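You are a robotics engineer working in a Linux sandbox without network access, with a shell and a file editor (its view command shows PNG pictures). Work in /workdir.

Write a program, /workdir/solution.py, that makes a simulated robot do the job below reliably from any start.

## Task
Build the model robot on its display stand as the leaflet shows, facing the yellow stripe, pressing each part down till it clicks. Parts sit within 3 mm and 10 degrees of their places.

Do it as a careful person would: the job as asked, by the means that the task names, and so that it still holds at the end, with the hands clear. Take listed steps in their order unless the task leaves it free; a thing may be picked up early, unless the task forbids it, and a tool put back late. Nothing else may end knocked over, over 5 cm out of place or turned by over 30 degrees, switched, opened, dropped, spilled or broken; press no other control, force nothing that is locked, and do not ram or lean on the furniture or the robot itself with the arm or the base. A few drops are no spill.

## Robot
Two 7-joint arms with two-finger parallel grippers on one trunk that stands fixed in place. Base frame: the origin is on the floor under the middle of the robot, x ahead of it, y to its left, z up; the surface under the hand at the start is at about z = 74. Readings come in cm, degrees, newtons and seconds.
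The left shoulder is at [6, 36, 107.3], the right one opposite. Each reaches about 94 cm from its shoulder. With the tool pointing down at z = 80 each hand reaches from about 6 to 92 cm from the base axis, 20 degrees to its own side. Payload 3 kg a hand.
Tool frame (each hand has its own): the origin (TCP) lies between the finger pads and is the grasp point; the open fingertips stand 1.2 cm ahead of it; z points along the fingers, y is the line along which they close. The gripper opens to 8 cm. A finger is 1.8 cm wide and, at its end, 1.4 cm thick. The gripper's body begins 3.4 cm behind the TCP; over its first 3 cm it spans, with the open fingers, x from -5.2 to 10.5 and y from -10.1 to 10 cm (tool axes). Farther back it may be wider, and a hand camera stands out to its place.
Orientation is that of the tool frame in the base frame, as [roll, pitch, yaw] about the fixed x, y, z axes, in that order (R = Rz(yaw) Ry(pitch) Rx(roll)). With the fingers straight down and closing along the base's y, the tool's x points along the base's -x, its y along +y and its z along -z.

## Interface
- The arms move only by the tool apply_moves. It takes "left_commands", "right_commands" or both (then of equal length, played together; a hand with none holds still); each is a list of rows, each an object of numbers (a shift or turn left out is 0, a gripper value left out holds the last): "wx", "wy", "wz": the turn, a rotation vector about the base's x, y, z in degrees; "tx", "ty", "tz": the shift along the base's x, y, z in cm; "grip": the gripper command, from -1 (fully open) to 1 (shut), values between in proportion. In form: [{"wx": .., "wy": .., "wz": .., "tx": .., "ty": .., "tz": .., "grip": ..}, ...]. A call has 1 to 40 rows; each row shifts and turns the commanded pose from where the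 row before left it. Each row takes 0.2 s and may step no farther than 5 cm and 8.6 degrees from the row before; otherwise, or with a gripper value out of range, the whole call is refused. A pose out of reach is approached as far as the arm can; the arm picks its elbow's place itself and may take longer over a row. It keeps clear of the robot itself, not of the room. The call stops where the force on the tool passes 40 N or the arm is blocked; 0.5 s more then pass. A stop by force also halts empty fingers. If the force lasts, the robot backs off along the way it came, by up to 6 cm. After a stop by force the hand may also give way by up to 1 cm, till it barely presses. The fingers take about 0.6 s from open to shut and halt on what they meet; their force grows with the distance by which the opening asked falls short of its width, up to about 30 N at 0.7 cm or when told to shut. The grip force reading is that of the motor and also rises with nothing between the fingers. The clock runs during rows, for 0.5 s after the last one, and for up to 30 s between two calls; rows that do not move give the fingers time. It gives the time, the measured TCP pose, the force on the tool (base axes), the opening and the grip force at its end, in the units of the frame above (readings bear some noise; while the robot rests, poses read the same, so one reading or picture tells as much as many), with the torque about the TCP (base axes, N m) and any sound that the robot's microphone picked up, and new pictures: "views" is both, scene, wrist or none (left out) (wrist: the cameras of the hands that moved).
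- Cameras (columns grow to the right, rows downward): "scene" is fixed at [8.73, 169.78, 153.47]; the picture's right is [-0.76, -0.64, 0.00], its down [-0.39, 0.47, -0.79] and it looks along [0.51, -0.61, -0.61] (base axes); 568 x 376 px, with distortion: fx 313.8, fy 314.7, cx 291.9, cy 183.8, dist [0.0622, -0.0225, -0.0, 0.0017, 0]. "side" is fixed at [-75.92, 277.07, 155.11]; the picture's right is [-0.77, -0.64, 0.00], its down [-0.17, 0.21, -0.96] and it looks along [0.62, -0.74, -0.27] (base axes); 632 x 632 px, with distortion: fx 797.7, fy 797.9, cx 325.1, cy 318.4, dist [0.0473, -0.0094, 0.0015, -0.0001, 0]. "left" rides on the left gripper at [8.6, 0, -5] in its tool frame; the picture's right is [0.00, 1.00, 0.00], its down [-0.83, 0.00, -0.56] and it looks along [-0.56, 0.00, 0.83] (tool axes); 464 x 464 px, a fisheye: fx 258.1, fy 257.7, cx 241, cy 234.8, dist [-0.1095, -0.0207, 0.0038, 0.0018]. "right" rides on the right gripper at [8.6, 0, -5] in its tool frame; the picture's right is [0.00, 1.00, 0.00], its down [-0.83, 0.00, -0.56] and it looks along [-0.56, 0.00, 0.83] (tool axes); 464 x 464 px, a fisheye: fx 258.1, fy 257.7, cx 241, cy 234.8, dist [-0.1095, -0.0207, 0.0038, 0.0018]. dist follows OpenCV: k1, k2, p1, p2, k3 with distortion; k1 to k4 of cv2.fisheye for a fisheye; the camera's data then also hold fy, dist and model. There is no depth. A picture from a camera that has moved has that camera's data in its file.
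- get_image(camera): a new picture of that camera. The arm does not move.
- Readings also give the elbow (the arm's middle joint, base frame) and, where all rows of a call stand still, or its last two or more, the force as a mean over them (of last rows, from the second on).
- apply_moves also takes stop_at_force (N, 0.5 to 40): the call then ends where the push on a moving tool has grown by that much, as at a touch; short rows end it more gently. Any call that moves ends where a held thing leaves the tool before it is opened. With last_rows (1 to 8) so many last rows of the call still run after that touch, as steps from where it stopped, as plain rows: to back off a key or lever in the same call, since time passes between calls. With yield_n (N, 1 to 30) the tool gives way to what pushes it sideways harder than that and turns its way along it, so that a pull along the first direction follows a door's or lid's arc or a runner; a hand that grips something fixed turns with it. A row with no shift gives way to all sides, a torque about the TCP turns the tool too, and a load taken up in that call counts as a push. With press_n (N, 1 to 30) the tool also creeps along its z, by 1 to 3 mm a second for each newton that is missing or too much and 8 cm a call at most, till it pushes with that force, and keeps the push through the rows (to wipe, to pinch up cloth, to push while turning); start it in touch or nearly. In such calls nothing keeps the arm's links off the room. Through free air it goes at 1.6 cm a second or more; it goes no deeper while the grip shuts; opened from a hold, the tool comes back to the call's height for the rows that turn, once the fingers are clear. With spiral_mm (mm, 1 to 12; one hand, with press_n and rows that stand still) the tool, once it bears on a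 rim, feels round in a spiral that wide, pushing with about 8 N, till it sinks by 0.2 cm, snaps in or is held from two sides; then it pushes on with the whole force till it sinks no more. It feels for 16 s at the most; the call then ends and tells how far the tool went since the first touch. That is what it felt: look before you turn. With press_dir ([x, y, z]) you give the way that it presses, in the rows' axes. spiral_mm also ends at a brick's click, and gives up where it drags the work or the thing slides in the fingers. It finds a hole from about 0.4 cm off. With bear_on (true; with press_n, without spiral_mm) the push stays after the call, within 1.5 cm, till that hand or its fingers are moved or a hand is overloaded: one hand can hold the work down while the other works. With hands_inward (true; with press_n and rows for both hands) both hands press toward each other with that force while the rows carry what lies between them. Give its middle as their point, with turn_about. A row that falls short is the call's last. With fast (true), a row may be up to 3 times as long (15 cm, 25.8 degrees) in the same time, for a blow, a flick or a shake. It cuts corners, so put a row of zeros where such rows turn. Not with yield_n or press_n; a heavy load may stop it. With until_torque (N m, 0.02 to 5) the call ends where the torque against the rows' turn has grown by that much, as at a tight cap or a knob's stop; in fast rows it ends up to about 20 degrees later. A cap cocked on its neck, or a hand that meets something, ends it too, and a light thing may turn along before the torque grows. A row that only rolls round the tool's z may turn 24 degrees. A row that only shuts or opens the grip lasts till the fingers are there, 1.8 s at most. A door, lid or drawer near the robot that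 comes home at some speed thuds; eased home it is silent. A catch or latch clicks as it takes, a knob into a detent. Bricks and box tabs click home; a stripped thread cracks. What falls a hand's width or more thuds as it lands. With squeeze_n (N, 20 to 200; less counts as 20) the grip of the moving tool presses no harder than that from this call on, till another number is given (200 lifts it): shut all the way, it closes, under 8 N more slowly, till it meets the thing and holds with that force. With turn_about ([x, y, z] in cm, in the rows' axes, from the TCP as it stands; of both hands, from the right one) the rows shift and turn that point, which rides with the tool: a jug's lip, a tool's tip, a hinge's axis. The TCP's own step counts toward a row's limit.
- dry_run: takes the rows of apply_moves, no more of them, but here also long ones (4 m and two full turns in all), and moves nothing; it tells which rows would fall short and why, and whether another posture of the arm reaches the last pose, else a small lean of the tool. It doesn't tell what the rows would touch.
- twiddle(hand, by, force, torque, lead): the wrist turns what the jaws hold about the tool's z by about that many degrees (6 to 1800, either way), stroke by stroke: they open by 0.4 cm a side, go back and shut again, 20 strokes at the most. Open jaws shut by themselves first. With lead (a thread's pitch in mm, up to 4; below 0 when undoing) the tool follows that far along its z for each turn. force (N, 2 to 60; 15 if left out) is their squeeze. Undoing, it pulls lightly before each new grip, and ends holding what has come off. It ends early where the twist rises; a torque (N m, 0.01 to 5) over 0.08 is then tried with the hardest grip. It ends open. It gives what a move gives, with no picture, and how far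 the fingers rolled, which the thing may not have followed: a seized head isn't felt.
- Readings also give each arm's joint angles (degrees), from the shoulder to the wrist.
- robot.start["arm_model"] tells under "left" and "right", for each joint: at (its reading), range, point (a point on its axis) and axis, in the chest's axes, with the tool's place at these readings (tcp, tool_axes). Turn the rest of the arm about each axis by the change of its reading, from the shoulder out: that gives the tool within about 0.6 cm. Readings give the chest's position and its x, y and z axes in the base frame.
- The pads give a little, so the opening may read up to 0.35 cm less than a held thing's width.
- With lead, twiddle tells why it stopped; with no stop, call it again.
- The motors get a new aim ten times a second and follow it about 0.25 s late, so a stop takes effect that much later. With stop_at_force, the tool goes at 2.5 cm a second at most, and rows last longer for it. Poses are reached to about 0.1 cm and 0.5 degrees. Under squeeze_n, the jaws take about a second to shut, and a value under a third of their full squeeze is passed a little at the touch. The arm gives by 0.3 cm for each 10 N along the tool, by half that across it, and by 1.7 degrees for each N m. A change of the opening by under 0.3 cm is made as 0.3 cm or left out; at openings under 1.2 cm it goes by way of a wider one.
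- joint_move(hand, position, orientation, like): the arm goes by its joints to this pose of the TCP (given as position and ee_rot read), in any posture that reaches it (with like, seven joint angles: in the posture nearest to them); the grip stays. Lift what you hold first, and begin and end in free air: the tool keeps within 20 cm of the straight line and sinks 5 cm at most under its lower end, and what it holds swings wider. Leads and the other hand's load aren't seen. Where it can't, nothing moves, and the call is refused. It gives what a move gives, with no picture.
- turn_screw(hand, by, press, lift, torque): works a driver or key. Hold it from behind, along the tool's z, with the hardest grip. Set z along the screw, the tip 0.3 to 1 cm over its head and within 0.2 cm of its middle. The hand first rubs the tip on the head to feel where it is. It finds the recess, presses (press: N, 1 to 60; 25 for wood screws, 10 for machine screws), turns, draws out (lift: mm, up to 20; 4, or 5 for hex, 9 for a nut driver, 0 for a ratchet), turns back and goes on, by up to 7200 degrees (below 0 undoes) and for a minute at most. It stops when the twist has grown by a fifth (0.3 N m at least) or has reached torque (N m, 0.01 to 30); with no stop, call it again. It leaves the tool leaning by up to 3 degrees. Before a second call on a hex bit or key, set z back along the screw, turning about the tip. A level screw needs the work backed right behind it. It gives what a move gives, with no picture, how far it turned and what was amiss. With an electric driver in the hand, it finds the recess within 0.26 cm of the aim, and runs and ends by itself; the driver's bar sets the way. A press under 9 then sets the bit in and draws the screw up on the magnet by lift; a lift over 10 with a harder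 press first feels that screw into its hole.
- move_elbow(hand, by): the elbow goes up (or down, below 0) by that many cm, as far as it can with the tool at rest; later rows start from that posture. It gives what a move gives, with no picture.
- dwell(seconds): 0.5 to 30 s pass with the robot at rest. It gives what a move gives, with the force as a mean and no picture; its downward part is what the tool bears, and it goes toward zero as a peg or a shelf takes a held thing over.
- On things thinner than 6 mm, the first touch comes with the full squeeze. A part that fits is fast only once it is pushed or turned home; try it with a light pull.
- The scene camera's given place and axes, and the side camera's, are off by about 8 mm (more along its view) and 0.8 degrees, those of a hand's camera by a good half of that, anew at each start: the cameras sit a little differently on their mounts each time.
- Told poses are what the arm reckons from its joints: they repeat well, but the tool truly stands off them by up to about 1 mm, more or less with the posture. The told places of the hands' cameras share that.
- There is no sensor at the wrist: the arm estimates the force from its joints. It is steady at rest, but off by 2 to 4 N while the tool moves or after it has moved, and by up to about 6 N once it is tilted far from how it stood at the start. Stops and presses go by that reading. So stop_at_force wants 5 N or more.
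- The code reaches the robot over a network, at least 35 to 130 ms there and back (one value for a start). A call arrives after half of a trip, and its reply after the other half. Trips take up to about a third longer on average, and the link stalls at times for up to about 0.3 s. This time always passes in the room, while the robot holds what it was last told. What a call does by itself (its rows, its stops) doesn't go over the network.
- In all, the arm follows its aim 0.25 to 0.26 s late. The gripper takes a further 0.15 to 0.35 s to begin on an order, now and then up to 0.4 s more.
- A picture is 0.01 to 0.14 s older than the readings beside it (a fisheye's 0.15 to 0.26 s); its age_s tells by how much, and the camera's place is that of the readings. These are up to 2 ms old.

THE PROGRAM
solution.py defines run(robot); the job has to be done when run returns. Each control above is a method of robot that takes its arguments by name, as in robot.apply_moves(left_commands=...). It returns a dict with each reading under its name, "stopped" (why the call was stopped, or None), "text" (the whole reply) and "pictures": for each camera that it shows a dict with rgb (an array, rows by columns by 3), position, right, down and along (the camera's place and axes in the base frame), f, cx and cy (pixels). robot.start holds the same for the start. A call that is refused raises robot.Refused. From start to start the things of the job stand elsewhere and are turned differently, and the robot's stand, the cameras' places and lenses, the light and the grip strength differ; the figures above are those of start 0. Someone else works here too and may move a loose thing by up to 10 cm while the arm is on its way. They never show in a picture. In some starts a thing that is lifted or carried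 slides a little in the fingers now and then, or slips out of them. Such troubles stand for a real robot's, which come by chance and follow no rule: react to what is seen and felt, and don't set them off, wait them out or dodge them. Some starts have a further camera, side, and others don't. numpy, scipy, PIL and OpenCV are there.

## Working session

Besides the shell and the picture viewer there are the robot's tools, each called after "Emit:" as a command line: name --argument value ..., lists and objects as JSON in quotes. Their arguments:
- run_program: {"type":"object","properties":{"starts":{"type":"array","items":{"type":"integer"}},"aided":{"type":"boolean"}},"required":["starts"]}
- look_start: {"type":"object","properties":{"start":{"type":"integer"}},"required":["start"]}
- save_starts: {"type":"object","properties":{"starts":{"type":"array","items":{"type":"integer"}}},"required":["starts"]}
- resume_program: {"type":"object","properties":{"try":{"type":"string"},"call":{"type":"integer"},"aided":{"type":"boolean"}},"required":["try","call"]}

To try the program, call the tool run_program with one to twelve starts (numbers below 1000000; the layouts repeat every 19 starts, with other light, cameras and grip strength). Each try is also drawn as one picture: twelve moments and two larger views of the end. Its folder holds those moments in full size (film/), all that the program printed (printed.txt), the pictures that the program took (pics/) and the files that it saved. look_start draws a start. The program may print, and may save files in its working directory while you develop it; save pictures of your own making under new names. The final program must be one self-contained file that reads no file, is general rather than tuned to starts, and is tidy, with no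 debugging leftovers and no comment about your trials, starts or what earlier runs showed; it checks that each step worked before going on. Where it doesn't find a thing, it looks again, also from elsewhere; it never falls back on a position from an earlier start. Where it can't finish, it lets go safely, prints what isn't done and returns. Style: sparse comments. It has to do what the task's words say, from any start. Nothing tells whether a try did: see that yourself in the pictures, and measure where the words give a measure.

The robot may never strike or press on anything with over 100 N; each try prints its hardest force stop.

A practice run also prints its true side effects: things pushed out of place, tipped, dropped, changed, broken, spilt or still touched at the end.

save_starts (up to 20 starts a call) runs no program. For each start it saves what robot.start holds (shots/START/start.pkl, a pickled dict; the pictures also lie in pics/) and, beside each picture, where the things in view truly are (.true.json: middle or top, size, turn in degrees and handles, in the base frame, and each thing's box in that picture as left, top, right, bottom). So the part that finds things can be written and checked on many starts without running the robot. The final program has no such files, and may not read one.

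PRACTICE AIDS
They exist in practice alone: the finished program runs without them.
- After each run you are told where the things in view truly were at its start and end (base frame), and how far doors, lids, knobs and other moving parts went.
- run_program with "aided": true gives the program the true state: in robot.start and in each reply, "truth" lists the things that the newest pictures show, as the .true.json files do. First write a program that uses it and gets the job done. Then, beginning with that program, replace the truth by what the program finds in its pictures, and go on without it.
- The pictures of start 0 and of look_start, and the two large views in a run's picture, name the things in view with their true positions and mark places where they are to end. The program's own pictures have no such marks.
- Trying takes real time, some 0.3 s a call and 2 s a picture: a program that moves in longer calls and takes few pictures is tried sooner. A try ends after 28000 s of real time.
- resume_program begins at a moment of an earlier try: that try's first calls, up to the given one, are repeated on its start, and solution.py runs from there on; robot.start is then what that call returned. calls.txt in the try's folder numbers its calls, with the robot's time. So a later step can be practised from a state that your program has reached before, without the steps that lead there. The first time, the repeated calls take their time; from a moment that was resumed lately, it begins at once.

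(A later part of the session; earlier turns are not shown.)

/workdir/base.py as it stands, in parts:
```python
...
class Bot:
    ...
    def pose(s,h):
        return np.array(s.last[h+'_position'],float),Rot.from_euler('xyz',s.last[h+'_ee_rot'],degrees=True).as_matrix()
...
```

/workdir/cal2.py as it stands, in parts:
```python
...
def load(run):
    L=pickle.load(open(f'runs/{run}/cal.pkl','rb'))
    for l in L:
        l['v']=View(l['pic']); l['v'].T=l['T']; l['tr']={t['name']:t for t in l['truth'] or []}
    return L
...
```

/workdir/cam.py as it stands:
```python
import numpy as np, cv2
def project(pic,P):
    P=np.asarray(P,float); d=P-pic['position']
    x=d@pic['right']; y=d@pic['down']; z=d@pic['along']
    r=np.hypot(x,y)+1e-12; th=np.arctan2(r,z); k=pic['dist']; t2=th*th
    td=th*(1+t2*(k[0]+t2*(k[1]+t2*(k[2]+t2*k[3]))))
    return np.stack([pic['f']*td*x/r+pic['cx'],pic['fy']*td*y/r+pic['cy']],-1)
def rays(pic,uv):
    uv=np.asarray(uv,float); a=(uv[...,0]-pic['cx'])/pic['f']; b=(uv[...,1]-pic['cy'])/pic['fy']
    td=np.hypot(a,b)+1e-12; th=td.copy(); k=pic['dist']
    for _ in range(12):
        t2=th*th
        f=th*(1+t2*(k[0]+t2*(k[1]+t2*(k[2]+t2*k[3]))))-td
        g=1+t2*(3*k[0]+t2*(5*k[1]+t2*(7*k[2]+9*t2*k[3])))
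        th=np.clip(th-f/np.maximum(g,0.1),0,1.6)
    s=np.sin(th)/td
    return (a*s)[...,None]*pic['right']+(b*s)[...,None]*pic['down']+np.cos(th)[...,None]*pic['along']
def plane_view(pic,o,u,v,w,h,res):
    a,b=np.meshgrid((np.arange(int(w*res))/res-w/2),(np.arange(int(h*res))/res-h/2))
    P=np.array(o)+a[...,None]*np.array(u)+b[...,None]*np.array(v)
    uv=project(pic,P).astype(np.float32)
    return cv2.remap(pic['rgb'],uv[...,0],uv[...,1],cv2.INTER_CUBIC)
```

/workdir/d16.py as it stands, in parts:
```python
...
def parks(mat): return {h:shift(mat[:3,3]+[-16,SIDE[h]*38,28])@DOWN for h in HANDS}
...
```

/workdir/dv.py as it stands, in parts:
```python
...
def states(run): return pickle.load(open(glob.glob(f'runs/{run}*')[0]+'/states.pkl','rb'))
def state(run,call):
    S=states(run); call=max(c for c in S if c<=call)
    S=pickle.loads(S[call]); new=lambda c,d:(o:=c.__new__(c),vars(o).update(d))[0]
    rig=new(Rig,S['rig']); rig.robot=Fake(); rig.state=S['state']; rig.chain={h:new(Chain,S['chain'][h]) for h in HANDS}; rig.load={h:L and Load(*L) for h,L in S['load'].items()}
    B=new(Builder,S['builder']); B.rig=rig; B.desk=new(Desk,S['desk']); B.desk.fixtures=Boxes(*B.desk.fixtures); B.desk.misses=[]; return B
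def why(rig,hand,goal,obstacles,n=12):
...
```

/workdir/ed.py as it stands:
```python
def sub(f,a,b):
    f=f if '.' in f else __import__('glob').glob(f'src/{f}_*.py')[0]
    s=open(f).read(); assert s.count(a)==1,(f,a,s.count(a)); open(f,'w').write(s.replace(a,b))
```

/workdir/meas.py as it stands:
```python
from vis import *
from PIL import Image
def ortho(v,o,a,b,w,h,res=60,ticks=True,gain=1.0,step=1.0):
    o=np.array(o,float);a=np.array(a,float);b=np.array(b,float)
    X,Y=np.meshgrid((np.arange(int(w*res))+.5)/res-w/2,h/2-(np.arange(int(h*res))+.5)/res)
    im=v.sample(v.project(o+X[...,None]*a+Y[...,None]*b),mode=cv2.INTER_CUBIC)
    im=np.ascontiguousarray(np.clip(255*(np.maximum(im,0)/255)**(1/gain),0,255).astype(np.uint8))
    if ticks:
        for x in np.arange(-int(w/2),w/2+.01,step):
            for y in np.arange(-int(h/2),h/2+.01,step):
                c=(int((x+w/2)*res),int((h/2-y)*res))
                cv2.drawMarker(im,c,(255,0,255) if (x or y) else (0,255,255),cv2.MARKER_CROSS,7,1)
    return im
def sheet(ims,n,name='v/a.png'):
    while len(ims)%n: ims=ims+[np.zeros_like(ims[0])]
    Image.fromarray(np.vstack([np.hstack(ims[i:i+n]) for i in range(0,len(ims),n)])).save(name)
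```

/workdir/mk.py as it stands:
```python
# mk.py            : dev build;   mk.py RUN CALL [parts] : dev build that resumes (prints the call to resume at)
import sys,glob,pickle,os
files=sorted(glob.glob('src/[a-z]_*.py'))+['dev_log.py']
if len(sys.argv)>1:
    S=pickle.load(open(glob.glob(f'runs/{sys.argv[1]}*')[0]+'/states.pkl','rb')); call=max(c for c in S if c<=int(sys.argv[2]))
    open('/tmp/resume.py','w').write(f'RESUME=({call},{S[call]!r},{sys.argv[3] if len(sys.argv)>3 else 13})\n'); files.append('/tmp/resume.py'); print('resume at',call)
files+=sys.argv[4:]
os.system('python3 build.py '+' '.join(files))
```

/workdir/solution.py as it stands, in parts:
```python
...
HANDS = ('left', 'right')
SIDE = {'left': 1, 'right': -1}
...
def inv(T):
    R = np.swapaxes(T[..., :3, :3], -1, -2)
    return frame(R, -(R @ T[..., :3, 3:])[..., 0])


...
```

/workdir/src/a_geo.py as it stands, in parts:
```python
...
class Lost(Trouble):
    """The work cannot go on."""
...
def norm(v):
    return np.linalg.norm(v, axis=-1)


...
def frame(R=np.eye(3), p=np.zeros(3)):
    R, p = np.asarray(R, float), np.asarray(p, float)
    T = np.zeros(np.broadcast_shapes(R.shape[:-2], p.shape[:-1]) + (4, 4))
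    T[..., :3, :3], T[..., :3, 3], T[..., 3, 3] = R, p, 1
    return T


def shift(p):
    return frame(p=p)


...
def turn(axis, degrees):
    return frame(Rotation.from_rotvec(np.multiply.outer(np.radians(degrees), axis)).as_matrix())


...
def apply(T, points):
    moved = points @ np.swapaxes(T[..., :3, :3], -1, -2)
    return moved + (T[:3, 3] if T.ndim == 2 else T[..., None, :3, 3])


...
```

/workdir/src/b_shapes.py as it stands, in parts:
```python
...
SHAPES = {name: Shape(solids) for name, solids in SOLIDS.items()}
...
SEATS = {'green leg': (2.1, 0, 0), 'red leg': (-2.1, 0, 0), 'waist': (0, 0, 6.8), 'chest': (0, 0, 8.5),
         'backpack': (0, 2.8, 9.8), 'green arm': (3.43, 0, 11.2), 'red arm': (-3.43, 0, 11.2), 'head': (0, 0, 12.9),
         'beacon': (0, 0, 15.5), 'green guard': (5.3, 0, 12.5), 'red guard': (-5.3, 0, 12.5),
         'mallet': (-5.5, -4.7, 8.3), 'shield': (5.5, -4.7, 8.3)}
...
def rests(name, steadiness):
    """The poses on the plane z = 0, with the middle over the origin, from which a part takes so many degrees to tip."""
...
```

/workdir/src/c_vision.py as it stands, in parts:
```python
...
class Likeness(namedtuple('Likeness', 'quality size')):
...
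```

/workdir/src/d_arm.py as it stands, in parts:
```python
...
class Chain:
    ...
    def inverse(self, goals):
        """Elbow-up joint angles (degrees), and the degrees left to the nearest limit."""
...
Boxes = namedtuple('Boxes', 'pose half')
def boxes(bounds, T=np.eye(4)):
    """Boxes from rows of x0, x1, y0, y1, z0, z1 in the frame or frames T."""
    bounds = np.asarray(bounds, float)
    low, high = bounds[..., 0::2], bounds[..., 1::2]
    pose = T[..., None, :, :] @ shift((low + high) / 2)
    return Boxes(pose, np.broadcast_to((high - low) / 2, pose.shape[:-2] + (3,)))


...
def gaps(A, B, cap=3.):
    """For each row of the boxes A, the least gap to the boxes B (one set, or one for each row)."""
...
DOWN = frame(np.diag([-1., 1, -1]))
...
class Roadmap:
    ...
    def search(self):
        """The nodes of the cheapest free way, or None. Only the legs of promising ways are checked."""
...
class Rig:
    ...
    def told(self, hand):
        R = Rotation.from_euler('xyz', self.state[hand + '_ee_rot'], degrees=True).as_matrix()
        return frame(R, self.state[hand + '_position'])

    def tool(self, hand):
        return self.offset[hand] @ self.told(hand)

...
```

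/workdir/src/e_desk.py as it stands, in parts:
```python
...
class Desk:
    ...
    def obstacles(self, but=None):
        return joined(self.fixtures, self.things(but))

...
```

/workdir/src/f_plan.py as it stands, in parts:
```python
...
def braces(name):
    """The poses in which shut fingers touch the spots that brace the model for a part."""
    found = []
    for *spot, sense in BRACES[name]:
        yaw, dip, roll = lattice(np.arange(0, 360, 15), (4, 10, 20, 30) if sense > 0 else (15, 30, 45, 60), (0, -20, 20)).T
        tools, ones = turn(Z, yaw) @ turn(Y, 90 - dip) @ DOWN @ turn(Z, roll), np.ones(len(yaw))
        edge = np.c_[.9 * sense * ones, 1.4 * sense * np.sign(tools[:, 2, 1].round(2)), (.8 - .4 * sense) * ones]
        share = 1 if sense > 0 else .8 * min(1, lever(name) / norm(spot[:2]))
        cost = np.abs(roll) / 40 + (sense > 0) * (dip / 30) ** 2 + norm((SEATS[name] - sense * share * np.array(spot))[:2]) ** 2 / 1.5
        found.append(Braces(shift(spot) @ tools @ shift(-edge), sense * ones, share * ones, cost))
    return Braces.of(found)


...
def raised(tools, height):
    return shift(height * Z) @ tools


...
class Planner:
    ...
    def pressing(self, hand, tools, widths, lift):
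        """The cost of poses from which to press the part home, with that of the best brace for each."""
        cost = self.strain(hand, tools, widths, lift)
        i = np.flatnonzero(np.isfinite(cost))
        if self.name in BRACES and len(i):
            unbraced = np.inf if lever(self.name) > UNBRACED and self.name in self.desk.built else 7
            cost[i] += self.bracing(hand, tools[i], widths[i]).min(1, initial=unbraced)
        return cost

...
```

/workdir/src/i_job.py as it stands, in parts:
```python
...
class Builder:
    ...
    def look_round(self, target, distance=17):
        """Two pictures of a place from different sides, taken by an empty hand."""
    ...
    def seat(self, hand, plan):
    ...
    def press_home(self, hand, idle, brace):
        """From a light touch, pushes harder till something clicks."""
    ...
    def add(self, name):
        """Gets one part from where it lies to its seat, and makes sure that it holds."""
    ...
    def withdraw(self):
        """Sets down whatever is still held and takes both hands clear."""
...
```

```bash
cd /workdir && python3 - <<'E'
import re,glob
for f in sorted(glob.glob('runs/020*/trace.txt')):
    L=open(f).read().splitlines(); br=None
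    for k,l in enumerate(L):
        if m:=re.match(r'\[\d+\] ([A-Z ]+) t \d',l): part=m[1]; br=None
        if m:=re.search(r'brace (\S+) \[(.*?)\]',l): br=m[1]+' '+m[2].split()[0]
        if 'poke' in l: br=None
        if 'bear 32' in l and br: print(f[14:16],part,br,l.split('F ')[1].split(' n ')[0],'|',' ; '.join(L[k+1].split(' ; ')[-3:]))
E
grep -n "did not arrive" -B5 -A4 runs/020_start57/trace.txt | cut -c1-150; grep -n "slipped" -B2 runs/020_start54/trace.txt | cut -c1-150
```

```text
48 GREEN ARM -1.0 -4.39 [-2. -1. 16.]  snap | -0.03|-2,-1,14 -0.16|0,1,12 ; -0.03|-2,-1,16 -0.19|-1,0,15 ; -0.13|-2,-1,16 -0.19|-0,-0,15
48 RED ARM -1.0 6.43 [-3.  1. 22.]  snap | -0.03|-2,1,19 -0.30|-0,-3,8 ; -0.04|-3,1,21 -0.30|0,-3,8 ; -0.12|-3,1,22 -0.30|-0,-4,10
48 GREEN GUARD -1.0 -6.3 [-1. -1. 14.]  snap | -0.05|1,-1,11 -0.13|0,-0,6 ; -0.05|0,-1,13 -0.16|0,-0,8 ; -0.14|-1,-1,14 -0.16|0,-1,10
48 RED GUARD -1.0 6.43 [-4.  2. 20.]  snap | 0.00|-3,1,18 -0.21|-2,-0,12 ; -0.01|-3,2,20 -0.21|-2,-0,12 ; -0.11|-4,2,20 -0.21|-2,1,14
48 SHIELD 1.0 7.59 [-4.  3. 16.]  snap | 0.09|-3,2,13 0.43|1,0,-19 ; 0.07|-3,2,14 0.44|1,0,-21 ; -0.03|-4,3,16 0.43|3,-0,-23
48 MALLET 1.0 -6.78 [-3.  1. 20.]  snap | 0.12|-2,2,18 0.37|2,1,-20 ; 0.11|-2,1,20 0.37|2,1,-22 ; 0.02|-3,1,20 0.38|2,1,-21
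49 GREEN ARM -1.0 -4.39 [-2. -0. 21.]  snap | -0.03|-5,-1,19 -0.33|0,-0,13 ; -0.04|-2,-0,20 -0.33|-1,-1,15 ; -0.14|-2,-0,21 -0.34|-0,-1,17
49 RED ARM -1.0 6.43 [-3. -0. 20.]  snap | 0.00|-2,-1,17 -0.21|-0,0,9 ; -0.01|-3,0,20 -0.21|1,0,9 ; -0.10|-3,-0,20 -0.20|0,0,9
49 GREEN GUARD -1.0 -6.39 [-2. -2. 17.]  snap | -0.04|-0,-1,13 -0.30|1,2,9 ; -0.07|-1,-1,15 -0.30|1,1,9 ; -0.13|-2,-2,17 -0.30|1,2,11
49 RED GUARD -1.0 6.43 [-2.  0. 18.]  snap | -0.06|-2,-0,16 -0.19|1,1,11 ; -0.07|-2,0,18 -0.19|1,1,13 ; -0.16|-2,0,18 -0.19|1,1,15
50 GREEN ARM -1.0 -4.39 [-2.  1. 18.]  snap | -0.03|-3,0,17 -0.31|-3,-1,12 ; -0.05|-4,0,19 -0.32|-2,-1,14 ; -0.14|-2,1,18 -0.32|-2,-1,16
50 GREEN GUARD -1.0 -6.07 [-4. -1. 16.]  snap, pop | -0.04|-2,-1,13 -0.26|-1,3,10 ; -0.05|-3,-1,15 -0.26|-1,2,10 ; -0.13|-4,-1,16 -0.28|-1,2,11
50 RED GUARD -1.0 6.43 [-3.  4. 15.]  snap | -0.02|-2,1,15 -0.51|-1,0,9 ; -0.02|-4,1,16 -0.51|-1,0,11 ; -0.10|-3,4,15 -0.51|-0,0,13
51 GREEN ARM -1.0 -4.39 [-0. -0. 16.]  snap | -0.04|0,0,13 -0.23|-1,-1,10 ; -0.05|-0,1,15 -0.23|-1,0,11 ; -0.13|-0,-0,16 -0.23|-1,-0,12
51 GREEN GUARD -1.0 -6.39 [-3. -1. 15.]  snap | -0.03|-2,-0,13 -0.24|-1,0,7 ; -0.04|-2,-1,15 -0.24|-1,0,9 ; -0.15|-3,-1,15 -0.25|-1,-0,11
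51 RED GUARD -1.0 6.43 [-5.  3. 19.]  snap | -0.02|-2,2,16 -0.36|-0,2,13 ; -0.03|-2,2,17 -0.35|-0,2,13 ; -0.10|-5,3,19 -0.36|-0,2,15
52 GREEN ARM -1.0 -4.39 [-2. -2. 18.]  snap | -0.02|-0,-0,12 -0.24|-1,-1,9 ; -0.03|-1,-1,15 -0.24|-1,-0,9 ; -0.11|-2,-2,18 -0.25|-1,-1,11
52 RED ARM -1.0 6.43 [-5.  3. 18.]  snap | -0.02|-3,2,15 -0.20|-0,-1,6 ; -0.03|-2,0,16 -0.20|-0,-1,6 ; -0.11|-5,3,18 -0.21|-1,-2,8
52 GREEN GUARD 1.0 7.05 [-4.  3. 17.]  snap | 0.10|-3,3,14 0.34|1,-3,-19 ; 0.08|-4,3,14 0.33|1,-3,-20 ; 0.02|-4,3,17 0.36|1,-3,-22
52 RED GUARD -1.0 6.43 [-3.  2. 18.]  snap | -0.01|-2,1,16 -0.25|0,0,10 ; -0.02|-1,3,18 -0.27|0,0,12 ; -0.09|-3,2,18 -0.27|0,1,16
52 SHIELD 1.0 6.94 [-2.  4. 17.]  snap | 0.05|-1,2,14 0.47|3,-1,-19 ; 0.06|-2,4,16 0.50|4,-2,-22 ; -0.01|-2,4,17 0.50|4,-2,-24
52 MALLET 1.0 -6.79 [-2. -2. 17.]  snap | 0.04|-1,-1,14 0.39|2,1,-16 ; 0.08|-0,-3,16 0.46|2,1,-23 ; 0.02|-2,-2,17 0.48|2,2,-24
53 GREEN ARM -1.0 -4.39 [-1.  1. 13.]  snap | -0.03|-1,2,11 -0.19|-1,-1,9 ; -0.04|-1,2,13 -0.17|-1,-1,9 ; -0.14|-1,1,13 -0.19|-2,-1,11
53 RED ARM -1.0 6.43 [-4.  0. 20.]  snap | -0.01|-2,0,17 -0.19|-1,-1,6 ; -0.02|-3,0,18 -0.19|-1,-1,6 ; -0.12|-4,0,20 -0.21|-1,-1,8
53 GREEN GUARD -1.0 -5.92 [-3.  1. 17.]  snap | -0.04|-2,0,14 -0.15|1,-0,10 ; -0.07|-2,0,16 -0.15|-0,1,11 ; -0.12|-3,1,17 -0.15|-1,1,14
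53 RED GUARD 1.0 -7.05 [-2. -4. 18.]  snap | 0.10|-1,-4,14 0.42|5,-1,-21 ; 0.09|-1,-3,16 0.42|5,-0,-22 ; 0.06|-2,-4,18 0.50|6,2,-24
53 SHIELD 1.0 6.94 [-4.  2. 17.]  snap, pop | 0.03|-3,0,12 0.44|1,1,-13 ; 0.03|-3,1,15 0.48|2,1,-18 ; 0.11|-4,2,17 0.66|3,1,-19
53 MALLET 1.0 -6. [-3.  0. 18.]  snap | 0.05|-1,-1,14 0.23|-0,1,-15 ; 0.10|-1,-1,16 0.30|2,0,-19 ; 0.00|-3,0,18 0.29|2,0,-21
54 GREEN ARM -1.0 -4.43 [-1.  1. 18.]  snap | -0.02|1,1,16 -0.25|-4,0,13 ; -0.02|-0,1,18 -0.26|-2,0,14 ; -0.10|-1,1,18 -0.26|-2,0,14
54 RED ARM -1.0 6.43 [-4. -2. 17.]  snap | -0.01|-2,-1,13 -0.23|1,1,6 ; -0.03|-3,-1,16 -0.23|0,0,6 ; -0.09|-4,-2,17 -0.24|2,-0,6
54 GREEN GUARD -1.0 -6.43 [-2. -1. 24.]  snap | -0.06|-5,-1,23 -0.92|-1,2,14 ; -0.06|-5,-1,23 -0.92|-1,2,15 ; -0.13|-2,-1,24 -0.93|-2,3,17
54 RED GUARD -1.0 6.43 [-3.  1. 19.]  snap, pop | -0.02|-1,0,16 -0.23|-0,-0,11 ; -0.03|-2,1,19 -0.23|-0,0,12 ; -0.15|-3,1,19 -0.25|-0,-1,14
55 GREEN ARM -1.0 -4.07 [-1.  2. 17.]  snap | -0.00|0,2,16 -0.35|-2,0,14 ; -0.01|-1,0,17 -0.35|-2,1,14 ; -0.10|-1,2,17 -0.35|-2,0,14
55 RED ARM -1.0 6.43 [-3. -1. 18.]  snap | -0.02|-3,-1,16 -0.12|-1,-0,5 ; -0.03|-3,-1,18 -0.12|-2,-0,7 ; -0.11|-3,-1,18 -0.19|-3,-2,7
55 GREEN GUARD -1.0 -6.39 [-2. -4. 18.]  snap, pop | -0.03|0,-1,15 -0.37|-1,-0,11 ; -0.04|0,-1,16 -0.38|-2,0,12 ; -0.17|-2,-4,18 -0.77|0,2,6
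55 RED GUARD -1.0 6.43 [-4.  0. 19.]  snap | -0.04|-3,-2,14 -0.29|-1,1,8 ; -0.04|-4,-1,16 -0.28|-0,1,10 ; -0.13|-4,0,19 -0.30|-0,1,12
55 SHIELD 1.0 6.94 [-2.  1. 18.]  snap | 0.08|-2,1,15 0.64|2,0,-20 ; 0.09|-2,1,15 0.69|2,-0,-21 ; 0.04|-2,1,18 0.66|2,-1,-22
55 MALLET 1.0 -6. [-2.  0. 17.]  snap | 0.06|-0,0,12 0.20|1,0,-14 ; 0.07|-1,0,14 0.23|2,0,-17 ; 0.03|-2,0,17 0.30|2,1,-19
56 GREEN ARM -1.0 -4.39 [-2.  1. 19.]  snap | -0.03|-1,1,17 -0.22|-2,0,13 ; -0.06|-1,1,18 -0.23|-3,0,15 ; -0.15|-2,1,19 -0.23|-3,0,15
56 RED ARM -1.0 6.43 [-6. -1. 21.]  snap | -0.03|-3,-1,16 -0.24|-0,-0,7 ; -0.03|-5,-0,20 -0.24|-0,-0,8 ; -0.12|-6,-1,21 -0.25|-1,-0,9
56 GREEN GUARD -1.0 -6.09 [-2. -0. 15.]  snap, pop | -0.03|-0,0,13 -0.29|-3,2,10 ; -0.04|-1,-2,15 -0.29|-3,2,10 ; -0.13|-2,-0,15 -0.42|-2,2,8
56 RED GUARD -1.0 6.43 [-2. -0. 13.]  snap | 0.00|-0,1,10 -0.18|-1,0,6 ; -0.01|0,-1,12 -0.17|-1,0,7 ; -0.11|-2,-0,13 -0.17|-1,-0,9
56 SHIELD 1.0 6.94 [-6.  3. 33.]  | 0.07|-4,3,30 0.59|4,0,-34 ; 0.06|-5,3,31 0.59|4,0,-35 ; 0.05|-6,3,33 0.58|5,0,-37
56 MALLET 1.0 -6.79 [-0. -3. 17.]  snap | 0.12|-1,-4,14 0.50|-0,-0,-19 ; 0.12|-1,-3,16 0.52|0,-0,-20 ; 0.01|-0,-3,17 0.51|-1,0,-22
57 GREEN ARM -1.0 -4.39 [-4.  1. 21.]  snap | -0.04|-2,1,20 -0.22|-1,1,15 ; -0.04|-1,1,19 -0.22|-2,2,17 ; -0.11|-4,1,21 -0.23|-1,2,17
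57 RED ARM -1.0 6.43 [-2. -3. 16.]  snap | -0.02|-3,-2,15 -0.24|-0,0,6 ; -0.03|-2,-2,17 -0.24|-0,0,7 ; -0.11|-2,-3,16 -0.27|0,-1,9
57 GREEN GUARD -1.0 -5.65 [-1. -1. 19.]  snap | -0.04|-1,1,13 -0.11|-3,1,10 ; -0.05|-2,1,15 -0.11|-1,1,12 ; -0.09|-1,-1,19 -0.13|-3,2,13
57 RED GUARD -1.0 6.43 [-2. -0. 20.]  snap, pop | -0.03|-3,1,18 -0.31|-0,-1,10 ; -0.03|-4,2,19 -0.31|0,-2,13 ; -0.11|-2,-0,20 -0.31|-0,-2,14
57 SHIELD 1.0 6.94 [-3.  2. 16.]  snap | 0.08|-2,2,15 0.49|2,-1,-21 ; 0.05|-2,2,16 0.47|2,-1,-22 ; -0.02|-3,2,16 0.52|2,-1,-23
57 MALLET 1.0 -6.79 [-2. -3. 18.]  snap | 0.12|-2,-2,16 0.51|3,2,-23 ; 0.07|-2,-2,16 0.47|3,2,-24 ; -0.00|-2,-3,18 0.50|1,2,-26
60 GREEN ARM -1.0 -4.39 [-2.  2. 19.]  snap | -0.03|-2,1,17 -0.28|-1,-0,12 ; -0.04|-2,1,19 -0.27|-1,0,14 ; -0.14|-2,2,19 -0.28|-1,0,15
60 RED ARM -1.0 6.43 [-3.  2. 20.]  snap | -0.03|-2,0,15 -0.14|1,-0,6 ; -0.04|-1,0,17 -0.16|1,-0,9 ; -0.10|-3,2,20 -0.15|1,-0,9
60 GREEN GUARD -1.0 -6.39 [-1. -0. 12.]  snap | -0.04|-2,-0,9 -0.24|0,0,4 ; -0.05|-1,-1,10 -0.25|0,1,5 ; -0.12|-1,-0,12 -0.33|-1,1,6
60 RED GUARD -1.0 6.43 [-3.  3. 21.]  snap | -0.03|-2,1,17 -0.24|-0,1,13 ; -0.03|-3,1,19 -0.25|0,1,15 ; -0.12|-3,3,21 -0.24|0,1,14
99-[411]    reposture left 18 -> 1
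100-[419]   seized right close z [-0.53 -2.96 -3.66] [-1.   0.3  0. ] w 1.82 1.76 like [0.83]
101-[421]    inspect right [65] socket [-0.01  0.05 -0.  ] rot [ 1.5 -0.2  0. ] [0.88]
102-[421]   plan right pass 11.9 tilt 60 2s
103-[421]   hand_over
104:[424]  TROUBLE the right hand did not arrive []
105-[424]   plan right pass 12.0 tilt 60 2s
106-[424]   hand_over
107-[428]    inspect right [66] socket [-0.01 -0.03 -0.02] rot [-0.  -0.3 -0.1] [0.81]
108-[433]    inspect right [67, 68] socket [ 0.02 -0.02 -0.04] rot [0.  0.5 0. ] [0.94]
207-[852]   search [121, 122] shield missing [] best 1.13 off {'shield': 0.1} 2s
208-[859]   seized right close z [0.   0.5  0.69] [-0. -1.  0.] w 1.38 1.36 like [1.07]
209:[860]  TROUBLE the shield slipped out of the right hand [-0.06, 0.4, 1.07]
--
213-[877]   plan right None inf None 2s
214-[877]   put_down
215:[879]  TROUBLE the shield slipped out of the right hand []
--
225-[920]   plan right None inf None 2s
226-[920]   put_down
227:[922]  TROUBLE the shield slipped out of the right hand []
--
233-[945]   plan right None inf None 2s
234-[945]   put_down
235:[947]  TROUBLE the shield slipped out of the right hand []
--
245-[984]   plan right None inf None 2s
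246-[984]   put_down
247:[986]  TROUBLE the shield slipped out of the right hand []
```

```bash
cd /workdir && sed -n 205,236p runs/020_start54/trace.txt | cut -c1-150; sed -n 858,862p runs/020_start54/calls.txt | cut -c1-250;  sed -n 877,881p runs/020_start54/calls.txt | cut -c1-250; ls runs/020_start54 runs/020_start54/pics | head -20
```

```text
[840]   put_down
[843]    STOP stopped in row 32 (right hand): the force on the tool changed by as much as was asked; the commanded pose now 
[852]   search [121, 122] shield missing [] best 1.13 off {'shield': 0.1} 2s
[859]   seized right close z [0.   0.5  0.69] [-0. -1.  0.] w 1.38 1.36 like [1.07]
[860]  TROUBLE the shield slipped out of the right hand [-0.06, 0.4, 1.07]
[867]   search [124, 125] shield missing [] best 1.12 off {'shield': 0.1} 2s
[875]   seized right close z [-0.    0.5   0.69] [-0. -1.  0.] w 1.38 1.36 like [1.12]
[877]    inspect right [127] socket [-0.01  0.05 -0.02] rot [-0.4 -0.8 -0.1] [1.08]
[877]   plan right None inf None 2s
[877]   put_down
[879]  TROUBLE the shield slipped out of the right hand []
[886]   search [128, 129] shield missing [] best 1.1 off {'shield': 0.1} 2s
[896]   seized right close z [0.   0.5  0.69] [-0. -1. -0.] w 1.38 1.36 like [1.07]
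[898]    inspect right [131] socket [0.03 0.02 0.02] rot [-0.3 -2.  -0.4] [1.04]
[898]   plan right None inf None 2s
[898]   put_down
[901]    STOP stopped in row 31 (right hand): the force on the tool changed by as much as was asked; the commanded pose now 
[910]   search [132, 133] shield missing [] best 1.13 off {'shield': 0.1} 2s
[918]   seized right close z [0.   0.5  0.69] [-0. -1. -0.] w 1.38 1.36 like [1.13]
[920]    inspect right [135] socket [0.01 0.01 0.01] rot [-0.3 -1.5 -0.3] [1.08]
[920]   plan right None inf None 2s
[920]   put_down
[922]  TROUBLE the shield slipped out of the right hand []
[929]   search [136, 137] shield missing ['shield'] best 0.32 off {} 8s
[929]   search [136, 137] shield missing [] best 1.14 off {'shield': 0.1} 1s
[936]   search [138, 139] shield missing [] best 1.08 off {'shield': 0.2} 2s
[943]   seized right close z [0.   0.5  0.69] [-0. -1. -0.] w 1.38 1.36 like [1.14]
[945]    inspect right [141] socket [-0.01  0.07 -0.02] rot [-0.2 -1.8 -0. ] [1.11]
[945]   plan right None inf None 2s
[945]   put_down
[947]  TROUBLE the shield slipped out of the right hand []
[954]   search [142, 143] shield missing [] best 1.05 off {'shield': 0.1} 2s
858 1367.1 s apply_moves
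859 1368.3 s apply_moves
860 1370.2 s apply_moves
861 1371.6 s apply_moves
862 1371.8 s dry_run
877 1401.0 s get_image
878 1404.0 s dry_run
879 1407.4 s apply_moves
880 1409.0 s apply_moves
881 1409.3 s dry_run
runs/020_start54:
calls.txt
film.png
printed.txt
solution.py
trace.txtls: cannot access 'runs/020_start54/pics': No such file or directory
```

```bash
cd /workdir && python3 - <<'E'
import re,glob,collections
st=collections.defaultdict(list)
for f in sorted(glob.glob('runs/0[12][09]*/trace.txt')):
    last=None
    for l in open(f):
        if m:=re.match(r'\[\d+\] ([A-Z ]+) t \d',l): part=m[1].split()[-1]
        if m:=re.search(r'seized (\w+) close (\w) \[(.*?)\] \[(.*?)\] w (\S+) (\S+)',l):
            last=[f[14:16],0,l[l.index('close'):l.index('like')]]; st[part,m[2],round(float(m[5]),1)].append(last)
        if 'slipped' in l: last[1]=1; print(f[14:16],part,last[2])
for k,v in sorted(st.items()): print(k,len(v),sum(x[1] for x in v),end=' | ')
print(); print([ (x[0],x[1]) for k,v in st.items() if k[0]=='SHIELD' and k[1]=='z' for x in v])
E
```

```text
40 BACKPACK close x [0.   1.   0.75] [ 0. -1.  0.] w 3.74 3.74 
40 BACKPACK close x [0. 0. 3.] [-0. -0. -1.] w 3.74 3.73 
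40 BACKPACK close x [ 0.   -0.    2.75] [ 0. -0. -1.] w 3.74 3.73 
43 CHEST close y [-0.  -0.2  3.5] [ 0. -0. -1.] w 3.55 3.5 
45 LEG close y [ 0.75 -0.62  0.75] [-1. -0. -0.] w 4.76 4.8 
45 LEG close y [ 0.13 -0.17  4.36] [-0.3  0.  -1. ] w 3.25 3.25 
45 ARM close z [-0.75 -2.25 -3.66] [-1.  0.  0.] w 1.82 1.7 
45 HEAD close x [-0.   -0.03  2.06] [ 0.   0.3 -1. ] w 3.18 3.0 
46 LEG close y [ 0.6  -0.62  0.68] [-1.  -0.  -0.3] w 4.76 4.81 
49 SHIELD close y [-0.  -1.3  3.5] [ 0.  0. -1.] w 0.4 0.42 
50 LEG close y [ 0.49 -0.17  3.75] [-1.  -0.   0.3] w 3.25 3.26 
50 SHIELD close z [-0.    0.5   0.69] [-0. -1. -0.] w 1.38 1.33 
51 SHIELD close x [-0.   0.5  0.5] [-0. -1.  0.] w 1.54 1.55 
54 SHIELD close z [0.   0.5  0.69] [-0. -1.  0.] w 1.38 1.36 
54 SHIELD close z [-0.    0.5   0.69] [-0. -1.  0.] w 1.38 1.36 
54 SHIELD close z [0.   0.5  0.69] [-0. -1. -0.] w 1.38 1.36 
54 SHIELD close z [0.   0.5  0.69] [-0. -1. -0.] w 1.38 1.36 
54 SHIELD close z [0.   0.5  0.69] [-0. -1.  0.] w 1.38 1.36 
59 BACKPACK close x [0.   1.   0.75] [ 0. -1.  0.] w 3.74 3.73 
60 LEG close y [ 0.96 -0.62  0.84] [-0.9 -0.  -0.5] w 4.76 4.8 
('ARM', 'y', 2.0) 37 0 | ('ARM', 'z', 1.3) 1 0 | ('ARM', 'z', 1.8) 12 1 | ('BACKPACK', 'x', 3.4) 6 0 | ('BACKPACK', 'x', 3.7) 61 4 | ('BACKPACK', 'z', 3.2) 2 0 | ('BACKPACK', 'z', 4.6) 1 0 | ('BEACON', 'x', 1.6) 16 0 | ('BEACON', 'y', 1.6) 2 0 | ('BEACON', 'z', 2.0) 5 0 | ('CHEST', 'x', 4.9) 5 0 | ('CHEST', 'y', 3.5) 17 1 | ('GUARD', 'y', 2.9) 24 0 | ('HEAD', 'x', 3.2) 30 1 | ('HEAD', 'y', 2.8) 3 0 | ('LEG', 'x', 1.7) 2 0 | ('LEG', 'y', 1.9) 9 0 | ('LEG', 'y', 3.2) 39 2 | ('LEG', 'y', 4.8) 36 3 | ('LEG', 'z', 1.4) 2 0 | ('MALLET', 'x', 1.6) 8 0 | ('MALLET', 'y', 0.6) 2 0 | ('MALLET', 'y', 1.4) 5 0 | ('MALLET', 'y', 2.9) 1 0 | ('MALLET', 'z', 5.6) 1 0 | ('SHIELD',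 'x', 1.5) 8 1 | ('SHIELD', 'x', 1.6) 1 0 | ('SHIELD', 'y', 0.4) 8 1 | ('SHIELD', 'z', 1.4) 47 6 | ('WAIST', 'x', 6.3) 20 0 | ('WAIST', 'y', 3.1) 1 0 | ('WAIST', 'y', 3.3) 2 0 | 
[('50', 0), ('50', 0), ('50', 0), ('50', 0), ('50', 0), ('50', 0), ('50', 0), ('50', 1), ('50', 0), ('50', 0), ('50', 0), ('50', 0), ('50', 0), ('50', 0), ('50', 0), ('54', 0), ('54', 0), ('54', 0), ('54', 0), ('54', 1), ('54', 1), ('54', 0), ('54', 1), ('54', 1), ('54', 0), ('54', 1), ('54', 0), ('54', 0), ('54', 0), ('54', 0), ('54', 0), ('55', 0), ('60', 0), ('60', 0), ('60', 0), ('60', 0), ('60', 0), ('60', 0), ('60', 0), ('60', 0), ('60', 0), ('60', 0), ('60', 0), ('60', 0), ('60', 0), ('60', 0), ('60', 0)]
```

```bash
cd /workdir && export OMP_NUM_THREADS=1 && python3 - <<'E'
from ed import sub
sub('f',"cost = np.abs(roll) / 40 + (sense > 0) * (dip / 30) ** 2 + norm(","cost = np.abs(roll) / 40 + ((dip / 30) ** 2 if sense > 0 else 2)\n        cost += norm(")
sub('f',"self.name in self.desk.built else 7","self.name in self.desk.built else 9")
sub('dv.py',"B.desk.misses=[]; return B","B.desk.misses=[]; B.silent=getattr(B,'silent',[]); return B")
sub('dev_log.py',"B.desk.misses=[]; return B","B.desk.misses=[]; B.silent=getattr(B,'silent',[]); return B")
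E
cat > fake.py <<'E'
# kinematic stand-in for the robot: exercises planning and control flow without pictures
from dv import *
import i_job
class Kin:
    Refused=KeyError
    def __init__(s,B): s.B=B; s.n=0; s.rows=0; s.pop=(); s.snapped=set(B.desk.built); s.pressing=None
    def dry_run(s,**k): return {'text':''}
    def joint_move(s,**k): return {}
    def apply_moves(s,**k):
        rig=s.B.rig; out={'stopped':None,'text':''}; s.n+=1
        for h in HANDS:
            T=rig.told(h); R=k.get(h+'_commands',()); assert len(R)<=40
            for r in R:
                t=np.array([r.get(c,0) for c in('tx','ty','tz')]); w=np.array([r.get(c,0) for c in('wx','wy','wz')]); assert norm(t)<5 and norm(w)<8.6,r
                T=frame(Rotation.from_rotvec(w,degrees=True).as_matrix()@T[:3,:3],T[:3,3]+t); s.rows+=1
                if 'grip' in r: out[h+'_gripper_width']=max((1-r['grip'])*4,s.between.get(h,0))
            out[h+'_position']=T[:3,3]; out[h+'_ee_rot']=Rotation.from_matrix(T[:3,:3]).as_euler('xyz',degrees=True); out[h+'_joint angles']=rig.chain[h].inverse(T[None])[0][0]; out[h+'_force']=[0,0,0]
        return out
def faked(B,verbose=True):
    K=B.rig.robot=Kin(B); K.between={}; rig=B.rig; say=print if verbose else lambda *a,**k:None; K.steps=[]
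    rig.look=lambda h:None; B.inspect=lambda *a:None; B.follow_stand=lambda *a:None; B.sits=lambda n:True
    def locate(n): B.look_round(apply(B.desk.parts[n],SHAPES[n].middle)); return []
    def look(h):
        class V: eye=(rig.tool(h)@rig.mount[h])[:3,3]
        return V
    rig.look=look; B.locate=locate
    i_job.fit=lambda v,s,T,*a,**k:T; i_job.likeness=lambda *a:Likeness(1,1)
    def seize(h,n,T,g,w): K.between[h]=w; Builder.seize(B,h,n,T,g,w); K.between[h]=0
    B.seize=seize
    def press(h,idle,brace):
        Builder.press_home(B,h,idle,brace); n=rig.load[h] and rig.load[h].name; rig.heard+=' snap'+' pop'*(n in K.pop); K.steps.append(f"[{h[0]}{'' if not brace else '^' if brace.sense>0 else 'v'}]")
    B.press_home=press
    for m in('lay','hand_over','put_down','poke','recover'):
        setattr(B,m,lambda *a,m=m:(K.steps.append(m+(':'+str(a[-1]) if m in('poke','recover') else '')),getattr(Builder,m)(B,*a))[1])
    return K
if __name__=='__main__':
    B=state(sys.argv[1],min(states(sys.argv[1]))); K=faked(B); K.pop=('red guard',)
    for n in SEATS:
        t=time.time(); K.steps=[]; r=K.rows; B.add(n); print(n,*K.steps,f'{time.time()-t:.0f}s',K.rows-r,end=' | ',flush=True)
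    B.withdraw(); print(B.silent,B.unheard)
E
python3 fake.py 020_start59 > /tmp/o1 2>&1 & python3 fake.py 019_start43 > /tmp/o2 2>&1; wait; tail -n 12 /tmp/o1 /tmp/o2
```

```text
==> /tmp/o1 <==
green leg hand_over [l] 5s 221 | red leg hand_over [r] 4s 252 | waist [l] 3s 154 | chest [l] 2s 123 | backpack hand_over [r] 5s 297 | Traceback (most recent call last):
  File "/workdir/fake.py", line 39, in <module>
    t=time.time(); K.steps=[]; r=K.rows; B.add(n); print(n,*K.steps,f'{time.time()-t:.0f}s',K.rows-r,end=' | ',flush=True)
                                         ~~~~~^^^
  File "/workdir/src/i_job.py", line 445, in add
    raise Lost(f'the {name} could not be fitted ({trouble})')
a_geo.Lost: the green arm could not be fitted (None)

==> /tmp/o2 <==
green leg hand_over [l] 7s 222 | red leg hand_over [l] 4s 270 | waist [l] 2s 134 | chest [l] 2s 138 | Traceback (most recent call last):
  File "/workdir/fake.py", line 39, in <module>
    t=time.time(); K.steps=[]; r=K.rows; B.add(n); print(n,*K.steps,f'{time.time()-t:.0f}s',K.rows-r,end=' | ',flush=True)
                                         ~~~~~^^^
  File "/workdir/src/i_job.py", line 445, in add
    raise Lost(f'the {name} could not be fitted ({trouble})')
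a_geo.Lost: the backpack could not be fitted (the backpack does not find its peg)
```

```bash
cd /workdir && export OMP_NUM_THREADS=1 && python3 - <<'E'
from ed import sub
sub('fake.py',"        return out\n","""            if rig.load[h]:
                p=apply(inv(s.B.desk.seat(rig.load[h].name))@rig.offset[h]@T,rig.load[h].pose[:3,3])
                if norm(p[:2])<.5 and p[2]<.2: out[h+'_force']=[0,0,(.2-p[2])*200]
        return out
""")
sub('fake.py',"r=K.rows; B.add(n); print(","r=K.rows\n        try: B.add(n)\n        except Lost as e: print(e,K.steps[:6]); B.desk.built+=(n,); B.desk.parts.pop(n,0); B.rig.load=dict.fromkeys(HANDS); continue\n        print(")
E
python3 fake.py 020_start59 > /tmp/o1 2>&1 & python3 fake.py 019_start43 > /tmp/o2 2>&1; wait; tail -n 12 /tmp/o1 /tmp/o2
```

```text
==> /tmp/o1 <==
green leg hand_over [l] 5s 212 | red leg hand_over [r] 3s 243 | waist [l] 2s 143 | chest [l] 2s 114 | backpack hand_over [r] 5s 288 | green arm [rv] 8s 264 | red arm hand_over [lv] 9s 373 | head [r] 2s 163 | beacon lay [r] 25s 279 | green guard lay [l^] 19s 454 | red guard [lv] poke:waist [r] 9s 402 | mallet hand_over [l^] 58s 383 | shield hand_over [l^] 13s 403 | [] 0

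==> /tmp/o2 <==
green leg hand_over [l] 6s 213 | red leg hand_over [l] 4s 259 | waist [l] 2s 125 | chest [l] 2s 129 | backpack hand_over [r] 5s 264 | green arm lay [rv] 28s 331 | red arm [lv] 5s 268 | head lay [l] 5s 348 | beacon hand_over [l] 17s 290 | green guard [rv] 7s 304 | red guard [lv] poke:waist [l] 8s 362 | mallet hand_over [l^] 22s 417 | shield hand_over [l^] 12s 422 | [] 0
```

```bash
cd /workdir && export OMP_NUM_THREADS=1 && cat > fuzz.py <<'E'
from fake import *
def case(seed):
    rng=np.random.default_rng(seed); run=rng.choice(['020_start59','019_start38','019_start41','019_start42','019_start43'])
    B=state(run,min(states(run))); d=B.desk; names=list(SEATS); k=rng.integers(13); n=names[k]
    D=shift([rng.uniform(57,77)-d.stand[0,3],rng.uniform(-10,10)-d.stand[1,3],0])
    d.stand,d.mat,d.fixtures=D@d.stand,D@d.mat,Boxes(D@d.fixtures.pose,d.fixtures.half); B.rig.mat=d.mat; B.parks={h:shift(d.mat[:3,3]+(-10,SIDE[h]*41,28))@DOWN for h in HANDS}
    d.built=tuple(names[:k]); d.parts={m:D@T for m,T in d.parts.items() if m in names[k+1:]}; B.rig.heard='snap '*k; B.unheard=0
    for h in HANDS: B.rig.state.update({h+'_position':B.parks[h][:3,3],h+'_ee_rot':[180,0,180],h+'_joint angles':B.rig.chain[h].inverse(B.parks[h][None])[0][0]})
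    while True:
        R=rests(n,-5 if n=='beacon' else 4); r=rng.integers(len(R)); p=np.array([rng.uniform(-11,10),rng.uniform(-40,40),.02]); T=d.mat@shift(p)@turn(Z,rng.uniform(0,360))@R[r]
        if gaps(boxes(SHAPES[n].bounds,raised(T,.3)[None]),d.obstacles())[0]>.05: break
    d.parts[n]=T
    return B,n,f'{seed} {n} stand {d.stand[:2,3].round()} at {p[:2].round()} up {R[r][2,:3].round(1)}'
if __name__=='__main__':
    for seed in eval(sys.argv[1]):
        B,n,text=case(seed); K=faked(B); t=time.time(); count=[0]; adv=B.advance
        def advance(name):
            count[0]+=1
            if count[0]>10: raise Lost('many')
            adv(name)
        B.advance=advance
        try: B.add(n); B.withdraw(); res='ok' if not B.silent else 'SILENT'
        except Lost as e: res='LOST'
        print(res,text,*K.steps,f'{time.time()-t:.0f}s',flush=True)
E
mkdir -p /tmp/fz && cp -r src dv.py fake.py fuzz.py meas.py model.py vis.py cam.py parts.py /tmp/fz/ && ln -sfn /workdir/runs /tmp/fz/runs && cd /tmp/fz && (nohup python3 fuzz.py "range(0,400,2)" > /tmp/fz0 2>&1 &) ; (nohup python3 fuzz.py "range(1,400,2)" > /tmp/fz1 2>&1 &) ; sleep 45; cat /tmp/fz0 /tmp/fz1; cd /workdir; python3 mk.py; python3 -c "import solution"
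```

```text
ok 0 beacon stand [62. -9.] at [ 6. 33.] up [ 0.2  1.  -0. ] [l] 7s
ok 2 chest stand [63.  6.] at [-10. -18.] up [0.  1.  0.1] [r] 2s
ok 4 shield stand [67. 10.] at [  2. -10.] up [ 0.  -0.7 -0.7] hand_over [l^] 15s
ok 6 red arm stand [64. -3.] at [10. 11.] up [ 0. -0.  1.] [lv] 6s
ok 1 red arm stand [76. -7.] at [ -7. -19.] up [-0.9 -0.   0.4] hand_over [lv] 11s
ok 3 red leg stand [62.  6.] at [-9. -5.] up [0. 0. 1.] [r] 3s
ok 5 red guard stand [73.  0.] at [-10.  -9.] up [-1.  0.  0.] [lv] 10s
2391 lines
```

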